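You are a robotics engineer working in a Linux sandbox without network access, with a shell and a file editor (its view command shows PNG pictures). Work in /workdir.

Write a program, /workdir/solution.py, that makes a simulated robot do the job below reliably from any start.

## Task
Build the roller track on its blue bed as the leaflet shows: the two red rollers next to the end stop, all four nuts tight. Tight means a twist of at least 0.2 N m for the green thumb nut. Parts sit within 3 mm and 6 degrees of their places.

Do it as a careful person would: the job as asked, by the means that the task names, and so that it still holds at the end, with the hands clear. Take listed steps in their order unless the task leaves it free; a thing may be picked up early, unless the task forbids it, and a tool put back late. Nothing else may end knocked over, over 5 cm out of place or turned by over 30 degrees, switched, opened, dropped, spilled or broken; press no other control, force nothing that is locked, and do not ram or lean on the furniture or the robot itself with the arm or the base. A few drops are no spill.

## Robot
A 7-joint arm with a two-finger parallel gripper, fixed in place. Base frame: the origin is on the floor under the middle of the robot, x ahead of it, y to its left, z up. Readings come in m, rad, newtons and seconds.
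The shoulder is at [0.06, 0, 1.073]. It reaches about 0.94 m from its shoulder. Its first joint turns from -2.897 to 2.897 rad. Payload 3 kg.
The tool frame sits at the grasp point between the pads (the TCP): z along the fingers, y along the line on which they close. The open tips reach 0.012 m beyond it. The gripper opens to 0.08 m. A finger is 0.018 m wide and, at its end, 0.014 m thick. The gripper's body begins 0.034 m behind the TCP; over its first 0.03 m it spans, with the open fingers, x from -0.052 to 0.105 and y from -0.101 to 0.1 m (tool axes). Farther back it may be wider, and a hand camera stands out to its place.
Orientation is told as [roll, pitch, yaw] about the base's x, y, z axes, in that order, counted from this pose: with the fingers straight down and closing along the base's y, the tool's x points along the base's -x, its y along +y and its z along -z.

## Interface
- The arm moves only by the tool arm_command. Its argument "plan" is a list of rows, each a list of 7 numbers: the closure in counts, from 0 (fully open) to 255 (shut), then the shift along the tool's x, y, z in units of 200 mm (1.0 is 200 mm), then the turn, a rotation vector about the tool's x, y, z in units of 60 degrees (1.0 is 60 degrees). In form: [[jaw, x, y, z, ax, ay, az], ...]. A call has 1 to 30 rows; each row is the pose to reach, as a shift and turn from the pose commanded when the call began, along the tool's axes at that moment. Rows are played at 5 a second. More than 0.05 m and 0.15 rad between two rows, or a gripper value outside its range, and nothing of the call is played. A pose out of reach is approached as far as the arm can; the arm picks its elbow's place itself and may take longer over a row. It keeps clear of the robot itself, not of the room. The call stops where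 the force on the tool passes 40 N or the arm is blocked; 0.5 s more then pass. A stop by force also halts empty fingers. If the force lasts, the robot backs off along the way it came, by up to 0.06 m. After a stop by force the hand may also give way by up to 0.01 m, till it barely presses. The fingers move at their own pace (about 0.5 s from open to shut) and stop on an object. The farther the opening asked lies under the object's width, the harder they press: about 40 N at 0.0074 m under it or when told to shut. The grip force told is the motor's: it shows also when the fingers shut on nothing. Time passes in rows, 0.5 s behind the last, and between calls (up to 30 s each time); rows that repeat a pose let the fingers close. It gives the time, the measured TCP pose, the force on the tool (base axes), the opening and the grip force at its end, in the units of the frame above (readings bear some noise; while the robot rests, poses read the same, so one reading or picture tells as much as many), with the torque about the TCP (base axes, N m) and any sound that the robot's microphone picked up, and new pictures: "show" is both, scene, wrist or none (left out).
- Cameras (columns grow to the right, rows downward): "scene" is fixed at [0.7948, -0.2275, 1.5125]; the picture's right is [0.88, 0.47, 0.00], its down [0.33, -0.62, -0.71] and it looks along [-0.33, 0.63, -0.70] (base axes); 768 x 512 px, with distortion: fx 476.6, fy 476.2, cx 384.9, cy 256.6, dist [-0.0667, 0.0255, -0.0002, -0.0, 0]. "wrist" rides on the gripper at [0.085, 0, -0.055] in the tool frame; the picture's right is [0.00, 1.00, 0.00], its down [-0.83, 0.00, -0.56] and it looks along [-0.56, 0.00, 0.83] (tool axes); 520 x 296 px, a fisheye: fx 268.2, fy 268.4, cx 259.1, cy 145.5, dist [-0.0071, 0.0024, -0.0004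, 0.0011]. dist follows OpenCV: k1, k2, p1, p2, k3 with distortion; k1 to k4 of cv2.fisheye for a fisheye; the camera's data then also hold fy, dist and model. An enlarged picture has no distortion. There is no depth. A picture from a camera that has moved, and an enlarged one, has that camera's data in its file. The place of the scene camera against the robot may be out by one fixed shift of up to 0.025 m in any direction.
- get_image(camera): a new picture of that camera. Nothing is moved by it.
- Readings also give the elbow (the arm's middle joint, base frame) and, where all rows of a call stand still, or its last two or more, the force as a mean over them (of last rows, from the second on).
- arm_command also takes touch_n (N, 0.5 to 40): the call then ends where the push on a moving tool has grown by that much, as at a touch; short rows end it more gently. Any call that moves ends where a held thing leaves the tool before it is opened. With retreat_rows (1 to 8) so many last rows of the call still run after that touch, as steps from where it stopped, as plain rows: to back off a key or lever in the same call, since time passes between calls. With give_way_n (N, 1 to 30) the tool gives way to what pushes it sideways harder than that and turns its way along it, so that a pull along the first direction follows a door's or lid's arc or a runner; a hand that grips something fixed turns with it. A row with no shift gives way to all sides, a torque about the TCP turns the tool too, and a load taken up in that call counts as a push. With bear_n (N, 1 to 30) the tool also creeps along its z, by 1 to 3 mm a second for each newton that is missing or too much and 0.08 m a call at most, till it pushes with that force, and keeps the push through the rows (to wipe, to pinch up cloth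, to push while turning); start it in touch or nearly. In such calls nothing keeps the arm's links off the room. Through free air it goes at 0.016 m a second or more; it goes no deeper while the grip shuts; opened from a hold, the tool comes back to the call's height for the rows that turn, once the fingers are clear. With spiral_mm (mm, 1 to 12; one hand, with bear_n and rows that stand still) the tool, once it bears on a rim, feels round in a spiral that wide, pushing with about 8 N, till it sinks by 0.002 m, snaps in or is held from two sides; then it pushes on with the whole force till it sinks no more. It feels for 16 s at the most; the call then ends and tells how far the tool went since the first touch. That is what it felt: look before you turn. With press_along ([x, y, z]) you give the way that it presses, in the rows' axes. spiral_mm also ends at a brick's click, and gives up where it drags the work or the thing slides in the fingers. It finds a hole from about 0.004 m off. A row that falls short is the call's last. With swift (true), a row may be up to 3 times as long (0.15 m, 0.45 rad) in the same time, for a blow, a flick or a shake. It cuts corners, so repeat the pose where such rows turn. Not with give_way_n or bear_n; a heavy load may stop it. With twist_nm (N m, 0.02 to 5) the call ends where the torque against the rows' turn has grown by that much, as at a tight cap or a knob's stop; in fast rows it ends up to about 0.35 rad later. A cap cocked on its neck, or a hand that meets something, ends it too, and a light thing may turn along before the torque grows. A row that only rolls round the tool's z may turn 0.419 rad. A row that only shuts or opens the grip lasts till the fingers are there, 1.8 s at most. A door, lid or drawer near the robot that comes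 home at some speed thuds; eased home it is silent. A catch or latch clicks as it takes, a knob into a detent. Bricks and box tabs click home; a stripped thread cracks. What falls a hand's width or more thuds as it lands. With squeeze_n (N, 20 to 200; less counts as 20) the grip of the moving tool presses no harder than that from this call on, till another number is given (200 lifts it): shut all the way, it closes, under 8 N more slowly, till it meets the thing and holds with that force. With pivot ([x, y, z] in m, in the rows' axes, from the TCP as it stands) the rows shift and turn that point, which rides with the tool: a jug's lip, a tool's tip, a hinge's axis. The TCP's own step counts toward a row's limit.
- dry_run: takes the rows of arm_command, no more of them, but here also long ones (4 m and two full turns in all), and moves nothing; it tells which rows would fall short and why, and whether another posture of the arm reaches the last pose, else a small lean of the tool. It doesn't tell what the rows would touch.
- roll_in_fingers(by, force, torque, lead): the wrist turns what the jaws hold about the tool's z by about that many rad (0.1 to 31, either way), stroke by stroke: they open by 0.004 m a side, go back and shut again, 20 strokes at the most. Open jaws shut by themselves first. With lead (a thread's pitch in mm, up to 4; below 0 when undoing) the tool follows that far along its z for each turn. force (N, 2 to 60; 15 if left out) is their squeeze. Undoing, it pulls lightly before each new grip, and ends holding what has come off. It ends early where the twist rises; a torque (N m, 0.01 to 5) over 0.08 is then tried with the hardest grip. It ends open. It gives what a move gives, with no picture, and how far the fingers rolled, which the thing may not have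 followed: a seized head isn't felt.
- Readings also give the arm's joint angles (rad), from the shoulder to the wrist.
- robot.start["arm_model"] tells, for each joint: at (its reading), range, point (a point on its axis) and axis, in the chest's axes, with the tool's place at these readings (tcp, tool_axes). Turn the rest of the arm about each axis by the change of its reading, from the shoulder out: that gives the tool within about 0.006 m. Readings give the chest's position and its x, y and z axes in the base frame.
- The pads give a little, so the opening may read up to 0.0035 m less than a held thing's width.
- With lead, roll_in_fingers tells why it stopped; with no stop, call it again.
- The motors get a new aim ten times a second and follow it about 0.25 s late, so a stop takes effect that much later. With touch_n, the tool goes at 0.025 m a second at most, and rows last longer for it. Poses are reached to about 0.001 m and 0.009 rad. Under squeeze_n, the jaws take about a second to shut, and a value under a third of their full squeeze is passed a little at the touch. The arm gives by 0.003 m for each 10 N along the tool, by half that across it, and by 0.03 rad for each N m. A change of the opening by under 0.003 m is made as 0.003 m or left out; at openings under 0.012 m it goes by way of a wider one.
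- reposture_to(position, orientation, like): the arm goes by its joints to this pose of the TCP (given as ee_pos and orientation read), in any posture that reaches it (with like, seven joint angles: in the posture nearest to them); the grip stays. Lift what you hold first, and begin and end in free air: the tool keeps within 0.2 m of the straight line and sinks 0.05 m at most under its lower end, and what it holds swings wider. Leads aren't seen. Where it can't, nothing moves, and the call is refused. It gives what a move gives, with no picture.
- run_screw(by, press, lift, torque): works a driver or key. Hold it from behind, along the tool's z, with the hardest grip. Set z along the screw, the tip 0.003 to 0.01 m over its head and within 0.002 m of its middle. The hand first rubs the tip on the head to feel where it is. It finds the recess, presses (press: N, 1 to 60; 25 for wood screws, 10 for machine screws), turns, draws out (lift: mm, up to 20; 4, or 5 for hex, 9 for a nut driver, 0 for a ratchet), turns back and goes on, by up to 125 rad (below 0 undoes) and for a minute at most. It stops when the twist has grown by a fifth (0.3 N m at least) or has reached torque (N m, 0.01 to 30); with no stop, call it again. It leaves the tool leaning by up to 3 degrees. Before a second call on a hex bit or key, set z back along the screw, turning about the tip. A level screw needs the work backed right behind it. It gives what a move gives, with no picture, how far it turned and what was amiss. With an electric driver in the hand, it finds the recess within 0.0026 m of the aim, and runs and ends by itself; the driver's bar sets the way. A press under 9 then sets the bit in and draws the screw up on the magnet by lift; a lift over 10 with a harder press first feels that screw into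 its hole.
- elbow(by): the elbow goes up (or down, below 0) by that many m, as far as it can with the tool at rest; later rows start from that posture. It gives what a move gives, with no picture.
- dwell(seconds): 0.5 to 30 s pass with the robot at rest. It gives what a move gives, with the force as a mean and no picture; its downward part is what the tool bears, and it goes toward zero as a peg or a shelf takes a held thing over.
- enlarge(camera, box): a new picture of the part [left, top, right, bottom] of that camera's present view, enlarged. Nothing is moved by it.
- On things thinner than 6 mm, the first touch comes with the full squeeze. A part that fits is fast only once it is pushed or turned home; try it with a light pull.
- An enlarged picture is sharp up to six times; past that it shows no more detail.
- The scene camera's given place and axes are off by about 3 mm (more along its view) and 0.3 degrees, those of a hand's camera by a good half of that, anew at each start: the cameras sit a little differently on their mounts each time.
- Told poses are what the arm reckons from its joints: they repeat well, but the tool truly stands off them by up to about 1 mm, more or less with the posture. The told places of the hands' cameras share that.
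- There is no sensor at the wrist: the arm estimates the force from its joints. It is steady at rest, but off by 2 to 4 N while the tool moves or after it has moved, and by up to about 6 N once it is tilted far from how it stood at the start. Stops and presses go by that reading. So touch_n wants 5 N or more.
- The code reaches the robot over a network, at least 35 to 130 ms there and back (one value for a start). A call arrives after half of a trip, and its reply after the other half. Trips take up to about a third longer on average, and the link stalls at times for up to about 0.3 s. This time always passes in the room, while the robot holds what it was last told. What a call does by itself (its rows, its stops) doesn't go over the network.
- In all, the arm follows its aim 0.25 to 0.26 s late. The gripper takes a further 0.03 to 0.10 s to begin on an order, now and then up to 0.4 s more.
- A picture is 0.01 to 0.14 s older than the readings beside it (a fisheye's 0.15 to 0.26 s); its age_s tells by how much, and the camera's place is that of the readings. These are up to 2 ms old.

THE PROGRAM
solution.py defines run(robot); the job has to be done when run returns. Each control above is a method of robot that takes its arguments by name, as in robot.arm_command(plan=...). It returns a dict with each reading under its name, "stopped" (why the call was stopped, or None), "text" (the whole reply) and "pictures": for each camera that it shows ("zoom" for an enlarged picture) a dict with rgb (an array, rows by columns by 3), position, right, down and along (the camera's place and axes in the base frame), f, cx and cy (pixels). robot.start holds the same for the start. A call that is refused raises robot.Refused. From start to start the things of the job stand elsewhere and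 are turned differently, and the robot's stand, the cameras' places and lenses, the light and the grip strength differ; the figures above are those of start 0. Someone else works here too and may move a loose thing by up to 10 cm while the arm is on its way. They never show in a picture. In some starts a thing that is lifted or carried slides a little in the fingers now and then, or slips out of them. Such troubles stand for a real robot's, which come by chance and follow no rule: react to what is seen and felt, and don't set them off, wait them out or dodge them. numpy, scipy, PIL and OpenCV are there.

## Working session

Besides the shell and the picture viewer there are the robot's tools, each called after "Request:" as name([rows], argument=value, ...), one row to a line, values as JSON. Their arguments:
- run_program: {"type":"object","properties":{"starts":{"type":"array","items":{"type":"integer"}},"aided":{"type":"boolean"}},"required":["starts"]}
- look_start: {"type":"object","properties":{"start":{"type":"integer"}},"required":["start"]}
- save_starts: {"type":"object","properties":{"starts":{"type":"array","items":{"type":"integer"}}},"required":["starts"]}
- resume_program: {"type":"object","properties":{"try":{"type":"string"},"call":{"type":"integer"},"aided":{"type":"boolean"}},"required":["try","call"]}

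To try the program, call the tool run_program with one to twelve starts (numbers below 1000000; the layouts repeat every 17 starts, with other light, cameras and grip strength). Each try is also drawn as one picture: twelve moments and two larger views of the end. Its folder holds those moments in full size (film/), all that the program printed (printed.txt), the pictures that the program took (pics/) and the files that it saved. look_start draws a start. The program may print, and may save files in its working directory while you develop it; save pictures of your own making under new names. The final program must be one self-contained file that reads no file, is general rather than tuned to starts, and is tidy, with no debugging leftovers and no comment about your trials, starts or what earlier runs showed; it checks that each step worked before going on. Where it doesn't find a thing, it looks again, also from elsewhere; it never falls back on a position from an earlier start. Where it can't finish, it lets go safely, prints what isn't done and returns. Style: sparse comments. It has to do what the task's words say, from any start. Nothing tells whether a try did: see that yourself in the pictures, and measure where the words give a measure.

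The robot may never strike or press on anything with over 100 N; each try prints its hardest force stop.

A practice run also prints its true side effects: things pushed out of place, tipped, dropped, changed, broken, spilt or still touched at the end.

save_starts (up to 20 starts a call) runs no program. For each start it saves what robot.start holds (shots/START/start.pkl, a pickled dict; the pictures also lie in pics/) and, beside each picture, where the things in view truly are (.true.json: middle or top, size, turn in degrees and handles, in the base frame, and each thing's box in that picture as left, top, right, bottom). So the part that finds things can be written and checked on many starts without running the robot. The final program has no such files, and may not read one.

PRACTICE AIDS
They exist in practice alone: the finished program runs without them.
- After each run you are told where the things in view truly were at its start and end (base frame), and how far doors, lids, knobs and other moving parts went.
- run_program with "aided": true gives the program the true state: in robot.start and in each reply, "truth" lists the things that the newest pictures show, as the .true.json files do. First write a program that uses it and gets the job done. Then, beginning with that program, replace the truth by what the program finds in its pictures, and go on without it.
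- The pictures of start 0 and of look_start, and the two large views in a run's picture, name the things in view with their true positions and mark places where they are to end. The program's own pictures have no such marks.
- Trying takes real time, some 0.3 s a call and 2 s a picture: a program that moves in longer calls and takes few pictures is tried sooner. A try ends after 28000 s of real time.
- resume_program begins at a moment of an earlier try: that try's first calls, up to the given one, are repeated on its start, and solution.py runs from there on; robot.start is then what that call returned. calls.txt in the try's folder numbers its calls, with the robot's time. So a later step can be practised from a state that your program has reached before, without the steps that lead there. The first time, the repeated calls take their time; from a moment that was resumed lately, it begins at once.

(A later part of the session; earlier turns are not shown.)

View /workdir/tmp/a.png

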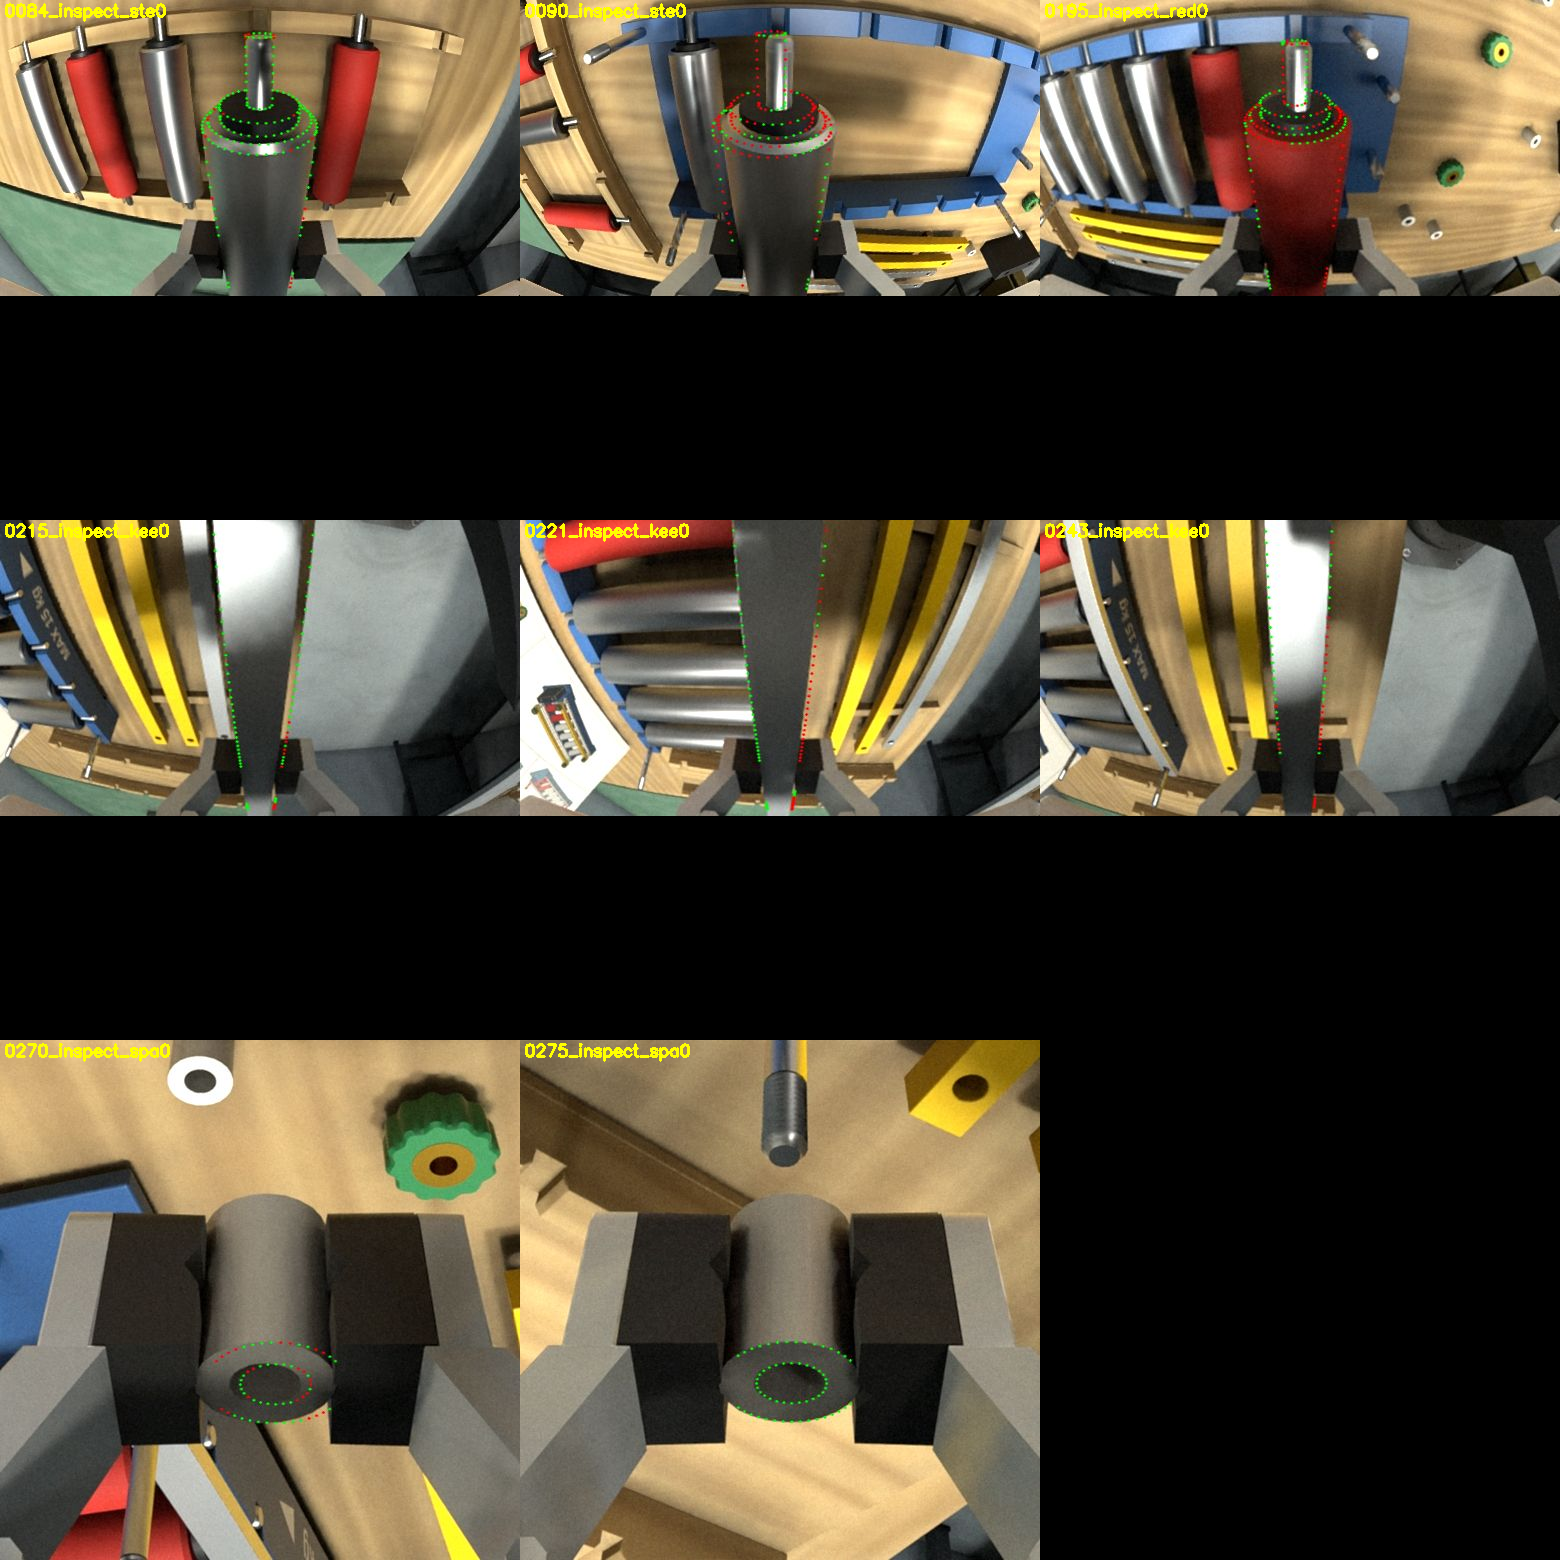

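```bash
cd /workdir; wc -l src/*.py; cat src/10_head.py src/20_arm.py
```

```text
   55 src/10_head.py
  143 src/20_arm.py
   54 src/30_view.py
  223 src/40_shapes.py
   92 src/50_fit.py
  104 src/55_chart.py
   43 src/60_eye.py
   59 src/65_room.py
  108 src/70_bench.py
   87 src/75_grasps.py
  190 src/80_hand.py
  143 src/85_job.py
 1301 total
"""Builds the roller track: rollers, keeper bars, spacers, guide rails, nuts, end stop."""
import copy
import functools
import itertools
import math
from dataclasses import dataclass

import cv2
import numpy as np
from scipy.ndimage import gaussian_filter1d
from scipy.optimize import least_squares
from scipy.spatial.transform import Rotation

MM = 0.001
X, Y, Z = np.eye(3)
DOWN = np.diag([-1.0, 1.0, -1.0])
SHOULDER = np.array([0.06, 0.0, 1.073])
NOMINAL_BENCH = 0.74


def turn(vector):
    return Rotation.from_rotvec(vector).as_matrix()


def rotvec(matrix):
    return Rotation.from_matrix(matrix).as_rotvec()


def heading(angle):
    return np.array([math.cos(angle), math.sin(angle), 0.0])


def angle_of(vector):
    return math.atan2(vector[1], vector[0])


def azimuth(point):
    return angle_of(point - SHOULDER)


def wrap(angle, period=2 * math.pi):
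    return (angle + period / 2) % period - period / 2


def flat(vector):
    return math.hypot(vector[0], vector[1])


def unit(vectors):
    return vectors / np.maximum(np.linalg.norm(vectors, axis=-1, keepdims=True), 1e-12)


def tool_axes(yaw, roll=0.0, pitch=0.0):
    return turn(yaw * Z) @ DOWN @ turn(roll * X) @ turn(pitch * Y)


# ---------------------------------------------------------------- arm

class Trouble(Exception):
    """A step did not work out; the caller may look again and retry."""


YAW_RANGE = (-1.85, 3.4)
ROW_STEP, ROW_TURN = 0.045, 0.14


def split_axes(axes):
    """The tool's lean from the vertical, as a rotation vector, and its yaw."""
    hinge = np.cross(-Z, axes[:, 2])
    lean = unit(hinge) * math.atan2(np.linalg.norm(hinge), -axes[2, 2])
    return lean, angle_of(-(turn(-lean) @ axes)[:, 0])


def wrist_yaw(pos, axes):
    middle = sum(YAW_RANGE) / 2
    return middle + wrap(split_axes(axes)[1] - azimuth(pos) - middle)


def spare_reach(pos, axes):
    """How much farther the wrist could stretch at this pose of the tool."""
    along = axes[:, 2]
    outward = heading(azimuth(pos - 0.207 * along))
    wrist = pos - 0.207 * along - 0.088 * unit(outward - (outward @ along) * along)
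    return 0.719 - np.linalg.norm(wrist - SHOULDER)


def reachable(pos, axes, margin=0.008):
    return (spare_reach(pos, axes) >= margin and flat(pos - SHOULDER) > 0.3
            and YAW_RANGE[0] <= wrist_yaw(pos, axes) <= YAW_RANGE[1])


def straight(start, end, step=ROW_STEP, turn_step=ROW_TURN):
    shift, spin = end[0] - start[0], rotvec(start[1].T @ end[1])
    count = max(1, math.ceil(max(np.linalg.norm(shift) / step, np.linalg.norm(spin) / turn_step)))
    return [(start[0] + shift * k / count, start[1] @ turn(spin * k / count)) for k in range(1, count + 1)]


def swing(start, end):
    """Poses along an arc round the shoulder, with the wrist turning inside its range."""
    def polar(pos, axes):
        lean = turn(-azimuth(pos) * Z) @ split_axes(axes)[0]
        return np.array([flat(pos - SHOULDER), azimuth(pos), pos[2], wrist_yaw(pos, axes), lean[0], lean[1]])

    def pose(radius, bearing, height, yaw, *lean):
        pos = SHOULDER * [1, 1, 0] + radius * heading(bearing) + height * Z
        return pos, turn(bearing * Z) @ turn([*lean, 0.0]) @ tool_axes(yaw)

    first, last = polar(*start), polar(*end)
    change = last - first
    length = math.hypot(change[0], change[1] * max(first[0], last[0]), change[2])
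    spin = math.hypot(change[1] + change[3], flat(change[4:]) + abs(change[1]) * max(flat(first[4:]), flat(last[4:])))
    count = max(1, math.ceil(max(length / ROW_STEP, spin / ROW_TURN)))
    return [pose(*(first + change * k / count)) for k in range(1, count + 1)]


class Arm:
    """Moves in the base frame. Rows count from the commanded pose, so that is tracked."""

    def __init__(self, robot):
        self.robot = robot
        self.jaw = 0.0
        self.read(robot.start)
        self.aim = self.pos, self.axes

    def read(self, reply):
        self.reply = reply
        self.pos = np.array(reply["ee_pos"], float)
        self.axes = Rotation.from_euler("xyz", reply["orientation"]).as_matrix() @ DOWN
        self.opening = float(reply["opening"])
        self.force = np.array(reply["ft_force"], float)
        return reply

    def ask(self, name, **arguments):
        try:
            return getattr(self.robot, name)(**arguments)
        except self.robot.Refused as refusal:
            raise Trouble(f"{name} was refused: {refusal}") from refusal

    def play(self, poses, **options):
        """Runs through the poses; returns why the arm stopped, or None."""
        while poses:
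            origin, axes = self.aim
            rows = []
            for pos, target in poses[:30]:
                spin = rotvec(axes.T @ target)
                rows.append([self.jaw, *(axes.T @ (pos - origin) / 0.2), *(spin * 3 / math.pi)])
                if np.linalg.norm(spin) > 2.8:
                    break
            reply = self.read(self.ask("arm_command", plan=np.array(rows, float).tolist(), **options))
            if reply["stopped"]:
                self.aim = self.pos, self.axes
                return reply["stopped"]
            self.aim, poses = poses[len(rows) - 1], poses[len(rows):]
        return None

    def free(self, poses, settle=3):
        """A move through free air. At rest there, the readings correct the tracked aim."""
        stopped = self.play(poses + poses[-1:] * settle)
        if stopped:
            raise Trouble(f"the arm was stopped: {stopped}")
        if settle:
            shift, spin = self.pos - self.aim[0], rotvec(self.axes @ self.aim[1].T)
            if np.linalg.norm(shift) > 1.1 * MM or np.linalg.norm(spin) > 0.01:
                self.aim = self.pos, self.axes

    def move(self, pos, axes=None, settle=3, step=ROW_STEP, turn_step=ROW_TURN):
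        end = np.asarray(pos, float), self.aim[1] if axes is None else axes
        self.free(straight(self.aim, end, step, turn_step), settle)

    def trim(self, pos, axes, tries=3):
        """Repeats a short move until the tool reads as near to the pose as its steps allow."""
        for _ in range(tries):
            shift, spin = pos - self.pos, rotvec(axes @ self.axes.T)
            if np.linalg.norm(shift) < 0.75 * MM and np.linalg.norm(spin) < 0.0065:
                return
            self.aim = self.pos, self.axes
            self.move(pos, axes)

    def feel(self, pos, axes=None, force=6.0):
        """Moves slowly to the pose unless something is touched; returns whether it was."""
        end = np.asarray(pos, float), self.aim[1] if axes is None else axes
        return bool(self.play(straight(self.aim, end, 0.005, 0.03) + [end] * 2, touch_n=force))

    def roll(self, angle, step, feed=0.0, **options):
        """Turns about the tool's z, advancing by feed for each radian; returns whether it was stopped."""
        pos, axes = self.aim
        angles = np.linspace(0, angle, 1 + math.ceil(abs(angle) / step))[1:]
        return bool(self.play([(pos + feed * part * axes[:, 2], axes @ turn(part * Z)) for part in angles], **options))

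    def press_and_search(self):
        """Bears down gently and feels round for the way in."""
        self.play([self.aim] * 3, bear_n=8.0, spiral_mm=3.0, press_along=(-self.aim[1][2]).tolist())
        self.aim = self.pos, self.axes

    def set_opening(self, opening, **options):
        self.jaw = float(np.clip(255 * (1 - opening / 0.08), 0, 255))
        self.play([self.aim] * 3, **options)
        return self.opening
```

```bash
cd /workdir; cat src/30_view.py src/40_shapes.py
```

```text
# ---------------------------------------------------------------- pictures

def sample(image, pixels):
    """Bilinear values of the image at pixel places of any shape."""
    places = pixels.reshape(-1, 2).astype(np.float32)
    count = len(places)
    places = np.pad(places, ((0, -count % 1024 if count else 1024), (0, 0))).reshape(-1, 1024, 2)
    values = cv2.remap(image, places, None, cv2.INTER_LINEAR, borderMode=cv2.BORDER_REPLICATE)
    return values.reshape(-1, *image.shape[2:])[:count].reshape(pixels.shape[:-1] + image.shape[2:])


class View:
    """A picture with its camera. Mount corrects the camera's told pose; blinds block its sight."""

    def __init__(self, picture, mount=np.zeros(6), blinds=()):
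        self.rgb = picture["rgb"]
        self.size = np.array(self.rgb.shape[1::-1])
        self.focal = np.array([picture["f"], picture.get("fy", picture["f"])])
        self.centre = np.array([picture["cx"], picture["cy"]])
        self.model, self.dist = picture.get("model"), picture.get("dist")
        left, _, right = np.linalg.svd(np.c_[picture["right"], picture["down"], picture["along"]])
        self.told = np.array(picture["position"], float), left @ right
        self.blinds = list(blinds)
        self.remount(mount)

    def remount(self, mount):
        self.eye = self.told[0] + self.told[1] @ mount[:3]
        self.axes = self.told[1] @ turn(mount[3:])

    def project(self, points):
        local = (points - self.eye) @ self.axes
        across, depth = local[..., :2], local[..., 2:]
        radius = np.maximum(np.linalg.norm(across, axis=-1, keepdims=True), 1e-9)
        if self.model == "fisheye":
            angle = np.arctan2(radius, depth)
            scale = angle * np.polyval([*self.dist[::-1], 1.0], angle ** 2) / radius
        else:
            scale = 1 / np.maximum(depth, 1e-6)
            if self.dist is not None:
                scale = scale * np.polyval([self.dist[1], self.dist[0], 1.0], np.minimum((radius * scale) ** 2, 2.0))
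        return across * scale * self.focal + self.centre

    def frames(self, points, border=3):
        pixels = self.project(points)
        return ((pixels >= border) & (pixels <= self.size - 1 - border)).all(axis=-1)

    def pixel_size(self, points):
        return np.linalg.norm(points - self.eye, axis=-1) / self.focal[0]

    def tones(self, blur):
        """Log brightness, red against green and blue against green."""
        red, green, blue = np.moveaxis(np.log(cv2.GaussianBlur(self.rgb.astype(np.float32), (0, 0), blur) + 4), 2, 0)
        return np.dstack([(red + green + blue) / 3, red - green, blue - green])

# ---------------------------------------------------------------- shapes (given in mm)

def line(start, end, most=120):
    start, end = np.array(start) * MM, np.array(end) * MM
    count = int(np.clip(round(np.linalg.norm(end - start) / MM), 2, most))
    points = start + (np.arange(count)[:, None] + 0.5) / count * (end - start)
    return np.c_[points, np.tile(unit(end - start), (count, 1))]


def ring(centre, radius, axis=2):
    angles = np.linspace(0, 2 * math.pi, max(28, round(7 * radius)), endpoint=False)[:, None]
    first, second = np.eye(3)[[(axis + 1) % 3, (axis + 2) % 3]]
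    points = (np.array(centre) + radius * (np.cos(angles) * first + np.sin(angles) * second)) * MM
    return np.c_[points, np.cos(angles) * second - np.sin(angles) * first]


class Solid:
    """A box or, with an axis, the cylinder that fits in it."""

    def __init__(self, low, high, axis=None):
        self.low, self.high = np.sort([low, high], axis=0) * MM
        self.centre, self.half = (self.low + self.high) / 2, (self.high - self.low) / 2
        self.axis = axis
        if axis is not None:
            self.across, self.radius = 1 - np.eye(3)[axis], self.half[axis - 1]

    def hides(self, eye, points, grow):
        rays = points - eye
        with np.errstate(all="ignore"):
            first, second = (self.low - grow - eye) / rays, (self.high + grow - eye) / rays
            near, far = np.minimum(first, second).max(axis=1), np.maximum(first, second).min(axis=1)
            if self.axis is not None:
                offset, rays = (eye - self.centre) * self.across, rays * self.across
                square, middle = (rays ** 2).sum(axis=1), -rays @ offset
                root = np.sqrt(middle ** 2 - square * (offset @ offset - (self.radius + grow) ** 2))
                near, far = np.maximum(near, (middle - root) / square), np.minimum(far, (middle + root) / square)
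            return (near < far) & (near < 1) & (far > 0)

    def creases(self):
        low, high = self.low / MM, self.high / MM
        if self.axis is not None:
            ends = [np.where(self.across, self.centre / MM, end) for end in (low, high)]
            return [ring(end, self.radius / MM, self.axis) for end in ends]
        corners = list(itertools.product(*zip(low, high)))
        return [line(a, b) for a, b in itertools.combinations(corners, 2) if np.count_nonzero(np.subtract(a, b)) == 1]

    def flanks(self, eye):
        """The two lines along which a cylinder turns away from the eye."""
        along, toward = 1 - self.across, (eye - self.centre) * self.across
        near = min(self.radius / np.linalg.norm(toward), 1.0)
        sideways = np.cross(along, unit(toward)) * math.sqrt(1 - near ** 2)
        middles = [self.centre + self.radius * (near * unit(toward) + sign * sideways) for sign in (1, -1)]
        return [line((middle - along * self.half) / MM, (middle + along * self.half) / MM, 50) for middle in middles]

    def skin(self, spacing):
        steps = [np.linspace(-half, half, 1 + math.ceil(2 * half / spacing)) for half in self.half]
        faces = [np.stack(np.meshgrid(*[s[[0, -1]] if k == axis else s for k, s in enumerate(steps)]), -1).reshape(-1, 3)
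                 for axis in range(3)]
        points = np.vstack(faces)
        if self.axis is not None:
            radii = np.linalg.norm(points * self.across, axis=1, keepdims=True)
            points = np.where(self.across, points * self.radius / np.maximum(radii, self.radius), points)
        return self.centre + points


def block(length, width, height):
    return Solid((-length / 2, -width / 2, -height / 2), (length / 2, width / 2, height / 2))


def post(x, y, radius, foot, top):
    return Solid((x - radius, y - radius, foot), (x + radius, y + radius, top), axis=2)


def shaft(radius, start, end):
    return Solid((start, -radius, -radius), (end, radius, radius), axis=0)


def bores(radius, height, places=(0,)):
    return [ring((x, 0, z), radius) for x in places for z in (-height / 2, height / 2)]


class Kind:
    """A sort of thing: its colour, its solids, and the edges by which it is known.

    The finger tips reach to depth under its middle; the jaws open by slack beyond its width.
    """

    def __init__(self, name, colour, solids, marks=(), creased=None, depth=0.0, slack=0.0):
        self.name, self.colour, self.solids = name, colour, solids
        creases = [edge for solid in (solids if creased is None else creased) for edge in solid.creases()]
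        self.edges = np.vstack([np.empty((0, 6)), *marks, *creases])
        self.skin = np.vstack([solid.skin(2 * MM) for solid in solids])
        self.cloud = self.skin[np.unique(np.floor(self.skin / (3 * MM) + 0.5), axis=0, return_index=True)[1]]
        self.half = solids[0].half
        self.extent = np.abs(self.skin).max(axis=0)
        self.width, self.depth, self.slack = 2 * self.half[1], depth * MM, slack * MM


def roller_kind(name, colour):
    body = shaft(14, -55, 55)
    shoulders, ends = ([shaft(radius, side * start, side * end) for side in (-1, 1) for radius, start, end in steps]
                       for steps in ([(12.5, 55, 56.5)], [(9.5, 56.5, 59.7), (3, 59.7, 76)]))
    marks = [ring((side * 56.5, 0, 0), 12.5, axis=0) for side in (-1, 1)]
    return Kind(name, colour, [body, *shoulders, *ends], marks, creased=[body, *ends], depth=9, slack=12)


RACK_AXIS, STICK_HEIGHT = 24 * MM, 10 * MM
SLOTS = (-115, -69, -23, 23, 69, 115)
STUDS = ((-142, -68), (-142, 68), (142, -68), (142, 68))
PINS = ((173.2, -30), (173.2, 30))
WALL_TOP, STUD_TOP = 38, 87


def bed_kind():
    walls = [Solid((-155, side * 61, 8), (155, side * 75, WALL_TOP)) for side in (-1, 1)]
    plates = [Solid((-155, -75, 0), (-122.5, 75, 8)), Solid((122.5, -75, 0), (187.8, 75, 8))]
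    posts = [post(x, y, 3, WALL_TOP, STUD_TOP - 1) for x, y in STUDS] + [post(x, y, 4, 8, WALL_TOP - 1) for x, y in PINS]
    marks = [ring((x, y, STUD_TOP - chamfer), 2 + chamfer) for x, y in STUDS for chamfer in (0, 1)]
    marks += [ring((x, y, WALL_TOP - chamfer), 3 + chamfer) for x, y in PINS for chamfer in (0, 1)]
    breaks = [-155, *(slot + side * 5.5 for slot in SLOTS for side in (-1, 1)), 155]
    for y in (-75, -61, 61, 75):
        marks += [line((start, y, WALL_TOP), (end, y, WALL_TOP)) for start, end in zip(breaks[::2], breaks[1::2])]
        marks += [line((x, y, 8), (x, y, WALL_TOP)) for x in (-155, 155)]
    for side in (-1, 1):
        marks += [line((x, side * 61, WALL_TOP), (x, side * 75, WALL_TOP)) for x in breaks]
        marks += [line((155, side * 75, 8), (187.8, side * 75, 8))]
    marks += [line((x, -y, 8), (x, y, 8)) for x, y in ((-155, 61), (187.8, 75))]
    return Kind("bed", "blue", walls + plates + posts, marks, creased=[])


BED = bed_kind()
STEEL = roller_kind("steel roller", "grey")
RED = roller_kind("red roller", "red")
KEEPER = Kind("keeper bar", "grey", [block(310, 14, 6)], bores(3.75, 6, (-142, 142)), depth=8, slack=6)
RAIL = Kind("guide rail", "yellow", [block(310, 14, 12)], bores(3.75, 12, (-142, 142)), depth=9, slack=6)
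SPACER = Kind("spacer", "grey", [post(0, 0, 7, -9, 9)], bores(3.5, 18), depth=7.5, slack=12)
NUT = Kind("thumb nut", "green", [post(0, 0, 13, -7, 7)], bores(3.3, 14) + bores(7.5, 14), depth=5.5, slack=12)
STOP = Kind("end stop", "black", [block(100, 22, 60)], bores(4.75, 60, (-30, 30)), depth=-10, slack=14)
LEAFLET = Kind("leaflet", "paper", [Solid((-215, 0, -0.5), (215, 307, 0))], [line((-215, 2, 0), (215, 2, 0))])
CRADLE = Kind("rack", None, [Solid((-73, -28, -24), (73, 28, -18)), Solid((-73, -28, -24), (-61, 28, 4)),
                             Solid((61, -28, -24), (73, 28, 4))], creased=[])
ROLLERS, BARS, RINGS = (STEEL, RED), (KEEPER, RAIL), (SPACER, NUT)


@dataclass(eq=False)
class Part:
    kind: Kind
    pos: np.ndarray
    axes: np.ndarray

    def world(self, points):
        return self.pos + np.asarray(points) @ self.axes.T

    def at(self, *millimetres):
        return self.world(np.array(millimetres) * MM)

    def local(self, points):
        return (points - self.pos) @ self.axes

    def moved(self, twist):
        return Part(self.kind, self.pos + twist[:3], turn(twist[3:]) @ self.axes)

    def placed(self, pos, axes):
        """This part, given in some frame, once that frame has the pose."""
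        return Part(self.kind, pos + axes @ self.pos, axes @ self.axes)

    def seen_from(self, pos, axes):
        return Part(self.kind, (self.pos - pos) @ axes, axes.T @ self.axes)

    def hides(self, eye, points, grow):
        eye, points = self.local(eye), self.local(points)
        return np.any([solid.hides(eye, points, grow) for solid in self.kind.solids], axis=0)

    def outline(self, view, others=(), most=400):
        """The edge points that the view shows, with their directions, in the part's own frame."""
        eye = self.local(view.eye)
        flanks = [edge for solid in self.kind.solids if solid.axis is not None for edge in solid.flanks(eye)]
        edges = np.vstack([self.kind.edges, *flanks])
        points = self.world(edges[:, :3])
        lowest = self.world(self.kind.skin[::7])[:, 2].min()
        edges = edges[view.frames(points, 6) & (points[:, 2] > lowest + 1.5 * MM)]
        edges = edges[~self.hides(view.eye, self.world(edges[:, :3]), -0.25 * MM)]
        edges = edges[::1 + len(edges) // (2 * most)]
        edges = edges[~hidden(view, self.world(edges[:, :3]), others, 0.7 * MM)]
        return edges[::1 + len(edges) // most]


def hidden(view, points, others, grow):
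    """Which of the points lie behind the view's blinds or the other things."""
    rays = points - view.eye
    found = np.zeros(len(points), bool)
    for other in (*view.blinds, *others):
        apart = np.linalg.norm(np.cross(unit(rays), other.pos - view.eye), axis=1)
        if (apart < np.linalg.norm(other.kind.extent) + grow).any():
            found |= other.hides(view.eye, points, grow)
    return found


@functools.lru_cache(maxsize=None)
def hand_kind(gap):
    """The fingers and the palm, as far as they come into the hand camera's pictures."""
    solids = [Solid((-9.5, side * gap, top), (9.5, side * (gap + thick), tip))
              for side in (-1, 1) for top, tip, thick in ((-6, 12.5, 15), (-15, -6, 21), (-34, -15, 27))]
    return Kind("hand", None, solids + [Solid((-20, -100, -44), (20, 100, -34))], creased=[])


def hand_at(pos, axes, opening):
    return Part(hand_kind(round(opening / MM) / 2), pos, axes)


def seat(kind, x, y, z, yaw=0.0):
    return Part(kind, np.array([x, y, z]) * MM, turn(yaw * Z))


# The leaflet's steps, as places on the bed. Its x runs toward the end stop.
SEATS = ([seat(STEEL, x, 0, 34, math.pi / 2) for x in SLOTS[:4]]
         + [seat(RED, x, 0, 34, math.pi / 2) for x in SLOTS[4:]]
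         + [seat(KEEPER, 0, y, 41) for y in (-68, 68)]
         + [seat(SPACER, x, y, 53) for x, y in STUDS]
         + [seat(RAIL, 0, y, 68) for y in (-68, 68)]
         + [seat(NUT, x, y, 81) for x, y in STUDS]
         + [seat(STOP, PINS[0][0], 0, 38, math.pi / 2)])
```

```bash
cd /workdir; cat src/50_fit.py src/55_chart.py
```

```text
# ---------------------------------------------------------------- fitting shapes to pictures

def edge_normals(view, part, edges):
    points = part.world(edges[:, :3])
    pixels = view.project(points)
    along = unit(view.project(points + 1e-4 * edges[:, 3:] @ part.axes.T) - pixels)
    return points, pixels, along[:, ::-1] * [1, -1]


def match_edges(view, part, edges, reach):
    """For each model edge point the picture's edge across it: pixel, normal and contrast."""
    points, pixels, normals = edge_normals(view, part, edges)
    reach = max(2.5, reach / np.median(view.pixel_size(points)))
    offsets = np.linspace(-reach - 3, reach + 3, 41)
    step = offsets[1] - offsets[0]
    across = pixels[:, None] + offsets[:, None] * normals[:, None]
    image = view.rgb.astype(np.float32)
    profiles = np.mean([sample(image, across + side * normals[:, None, ::-1] * [1, -1]) for side in (-2, -1, 0, 1, 2)], axis=0)
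    slope = np.linalg.norm(gaussian_filter1d(profiles, max(1.0 / step, 0.8), axis=1, order=1), axis=2)
    slope *= 3 / max(step, 0.3) ** 0.5 / step ** 0.5 / (profiles.mean(axis=(1, 2))[:, None] + 12)
    peaks = (slope[:, 1:-1] >= slope[:, :-2]) & (slope[:, 1:-1] >= slope[:, 2:])
    best = 1 + (np.sqrt(slope[:, 1:-1]) * peaks * np.exp(-(offsets[1:-1] / reach) ** 2)).argmax(axis=1)
    before, peak, after = (slope[np.arange(len(best)), best + k] for k in (-1, 0, 1))
    offset = offsets[best] + step * np.clip(0.5 * (before - after) / np.minimum(before - 2 * peak + after, -1e-9), -1, 1)
    return pixels + offset[:, None] * normals, normals, peak


def edge_evidence(view, part, edges, twists, blur):
    """How well the picture's edges follow the outline after each of the twists."""
    points, _, normals = edge_normals(view, part, edges)
    blur = max(0.8, blur / np.median(view.pixel_size(points)))
    image = cv2.GaussianBlur(view.rgb.astype(np.float32), (0, 0), blur)
    down, right = np.gradient(image, axis=(0, 1)) * (2.5 * blur / (image.mean(axis=2, keepdims=True) + 12))
    tensor = np.dstack([(right * right).sum(axis=2), (right * down).sum(axis=2), (down * down).sum(axis=2)])
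    places = points + twists[:, None, :3] + np.cross(twists[:, None, 3:], points - part.pos)
    found = sample(tensor.astype(np.float32), view.project(places))
    across = (found * np.c_[normals[:, 0] ** 2, 2 * normals.prod(axis=1), normals[:, 1] ** 2]).sum(axis=2)
    along = found[..., 0] + found[..., 2] - across
    strength = np.maximum(np.sqrt(np.maximum(across, 0)) - np.sqrt(np.maximum(along, 0)), 0)
    return (strength / (strength + 0.25)).sum(axis=1)


def freedoms(shift, spin=(0, 0, 0), axes=np.eye(3)):
    """The twists, one to a row, by which a pose may be off: mm along and degrees about the axes."""
    twists = np.zeros((6, 6))
    twists[:3, :3], twists[3:, 3:] = (axes * shift).T * MM, (axes * np.radians(spin)).T
    return twists[np.any(twists, axis=1)]


def fit(part, views, free, others=()):
    """The part moved onto the views' edges, and the share of its outline that they bear out."""
    start = part
    sights = [(view, edges) for view in views if len(edges := part.outline(view, others, 200)) > 10]
    if not sights:
        return part, 0.0
    arms = np.vstack([edges[:, :3] for _, edges in sights]) @ part.axes.T
    sweeps = np.linalg.norm(free[:, None, :3] + np.cross(free[:, None, 3:], arms), axis=2).max(axis=1)
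    amounts, ranges = np.zeros(len(free)), 2.0 * sweeps * (sweeps >= np.sort(sweeps)[-3:][0])
    pixel = min(view.pixel_size(part.world(edges[:, :3])).mean() for view, edges in sights)
    finest = max(0.8 * MM, 1.2 * pixel)
    while ranges.max() > 1.5 * finest:
        step = max(finest, ranges.max() / 6)
        steps = [np.arange(-int(span / step), int(span / step) + 1) * step / max(sweep, 1e-9) for span, sweep in zip(ranges, sweeps)]
        grid = np.array(list(itertools.product(*steps)))
        scores = sum(edge_evidence(view, part, edges, grid @ free, 0.6 * step) for view, edges in sights)
        amounts += grid[(scores * (1 - 0.015 * ((grid + amounts) ** 2).sum(axis=1))).argmax()]
        part, ranges = start.moved(amounts @ free), np.minimum(ranges, 1.4 * step)
    for reach in (2.0, 1.2, 0.8, 0.6):
        rows, misses, scales, contrasts = [], [], [], []
        for view, _ in sights:
            edges = part.outline(view, others)
            if len(edges):
                pixels, normals, contrast = match_edges(view, part, edges, reach * finest)
                points = part.world(edges[:, :3])
                here, size = view.project(points), view.pixel_size(points)
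                nudged = view.project(points + 0.01 * (free[:, None, :3] + np.cross(free[:, None, 3:], points - part.pos)))
                rows.append((((nudged - here) * normals).sum(axis=2) * size).T / 0.01)
                misses.append(((pixels - here) * normals).sum(axis=1) * size)
                scales.append(np.maximum(0.2 * MM, 0.7 * size))
                contrasts.append(contrast)
        if not rows:
            return part, 0.0
        rows, misses, scales, contrasts = map(np.concatenate, (rows, misses, scales, contrasts))
        change = np.zeros(len(free))
        for width in (2.0 * reach, 1.5 * reach, max(reach, 1.0)):
            weights = np.clip(contrasts / 0.3 - 0.15, 0, 1) / (1 + ((misses - rows @ change) / scales / width) ** 2)
            weights *= 0.04 / scales ** 2
            change = np.linalg.solve(rows.T * weights @ rows + np.eye(len(free)), rows.T * weights @ misses - amounts)
        amounts += change
        part = start.moved(amounts @ free)
    return part, float(np.mean((np.abs(misses - rows @ change) < 2 * scales) & (contrasts > 0.1)))


# ---------------------------------------------------------------- finding things by their colour

WOOD = np.array([4.7, 0.17, -0.37])
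HUES = {"wood": (0.0, 0.0), "grey": (-0.17, 0.30), "red": (0.8, 0.23), "yellow": (0.02, -0.85),
        "blue": (-0.48, 0.65), "green": (-0.6, 0.0)}


def wood_tone(views):
    tones = np.vstack([view.tones(1.0)[::4, ::4].reshape(-1, 3) for view in views])
    tone = WOOD
    for width in (0.2, 0.14, 0.1):
        alike = np.linalg.norm(tones[:, 1:] - tone[1:], axis=1) < width
        tone = np.median(tones[alike], axis=0) if alike.any() else tone
    return tone


def colour_masks(view, wood):
    tones = view.tones(0.7) - wood
    nearest = np.argmin([np.linalg.norm(tones[..., 1:] - hue, axis=2) for hue in HUES.values()], axis=0)
    masks = {colour: nearest == index for index, colour in enumerate(HUES)}
    masks["black"] = (masks["grey"] & (tones[..., 0] < -0.6)) | (masks["wood"] & (tones[..., 0] < -1.4))
    masks["grey"] &= tones[..., 0] > -1.3
    masks["paper"] = ~masks["wood"]
    return masks


def covered(view, parts):
    """The pixels that these parts take up, with a little to spare."""
    mask = np.zeros(view.rgb.shape[:2], np.uint8)
    for part in parts:
        points = part.world(part.kind.skin)
        points = points[view.frames(points, 0)]
        if len(points):
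            dots = np.zeros_like(mask)
            dots[tuple(np.round(view.project(points)[:, ::-1]).astype(int).T)] = 1
            size = 1 + 2 * math.ceil(1.5 * MM / view.pixel_size(points).min())
            mask |= cv2.dilate(dots, np.ones((size, size)))
    return mask > 0


class Chart:
    """The views' colours laid onto level planes over the bench."""

    def __init__(self, views, centre, span, cell=2 * MM):
        self.views, self.cell = views, cell
        self.wood = wood_tone(views)
        self.masks = [colour_masks(view, self.wood) for view in views]
        self.unknown = [~covered(view, view.blinds) for view in views]
        steps = np.arange(-span, span, cell)
        self.places = centre + np.dstack([*np.meshgrid(steps, steps), np.zeros((len(steps),) * 2)])
        self.bare = self.layer("wood", 0.0)
        self.on_bench = cv2.blur(self.bare, (round(0.07 / cell),) * 2) > 0.2

    def explain(self, parts):
        for view, unknown in zip(self.views, self.unknown):
            unknown &= ~covered(view, parts)

    def nearest_views(self, point):
        return sorted((view for view in self.views if view.frames(point)), key=lambda view: view.pixel_size(point))[:4]

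    def layer(self, colour, height):
        """For each place the share of the views that show the colour there."""
        points = self.places + height * Z
        total = np.zeros((*points.shape[:2], 2))
        for view, masks, unknown in zip(self.views, self.masks, self.unknown):
            image = np.float32(np.dstack([masks[colour] & unknown, unknown]))
            shown = cv2.remap(image, np.float32(view.project(points)), None, cv2.INTER_LINEAR)
            total += shown * (MM / view.pixel_size(points))[..., None] ** 3
        return np.float32(total[..., 0] / (total[..., 1] + 1e-3))

    def stencil(self, skin):
        """Rewards the colour on a thing's footprint and punishes it in a band around."""
        half = math.ceil((np.abs(skin[:, :2]).max() + 12 * MM) / self.cell)

        def distance(points):
            outside = np.ones((2 * half + 1,) * 2, np.uint8)
            outside[tuple(np.round(points[:, 1::-1] / self.cell + half).astype(int).T)] = 0
            return cv2.distanceTransform(cv2.medianBlur(outside, 3), cv2.DIST_L2, 3) * self.cell

        low = distance(skin[skin[:, 2] < 0.04])
        inside, band = low == 0, (distance(skin) > 3.5 * MM) & (low < 10.5 * MM)
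        return np.float32(inside / inside.sum() - band / band.sum())

    def candidates(self, kind, height, axes, count, within=True):
        """The best matches of the kind's footprint, each with its score."""
        skin = kind.skin @ axes.T
        layer = self.layer(kind.colour, height + (0.015 if kind in (BED, LEAFLET) else 0.7 * skin[:, 2].max()))
        size = np.abs(skin[:, :2]).max(axis=0)
        period, step = (2 * math.pi, 0.06) if kind in (BED, LEAFLET) else (math.pi, min(0.4, 5 * MM / size.max()))
        best, best_yaw = np.zeros_like(layer), np.zeros(layer.shape)
        for yaw in [0.0] if kind in RINGS and axes[2, 2] > 0.9 else np.arange(0, period, step):
            score = cv2.filter2D(layer, -1, self.stencil(skin @ turn(yaw * Z).T), borderType=cv2.BORDER_CONSTANT)
            best_yaw[score > best] = yaw
            best = np.maximum(best, score)
        best *= self.on_bench & within
        found = []
        while len(found) < count and best.max() > 0.2:
            peak = np.unravel_index(best.argmax(), best.shape)
            spin = turn(best_yaw[peak] * Z)
            found.append((Part(kind, self.places[peak] + height * Z, spin @ axes), float(best[peak])))
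            best[(np.abs((self.places - self.places[peak]) @ spin)[..., :2] < size * [1.6, 1] + 9 * MM).all(axis=2)] = 0
        return found
```

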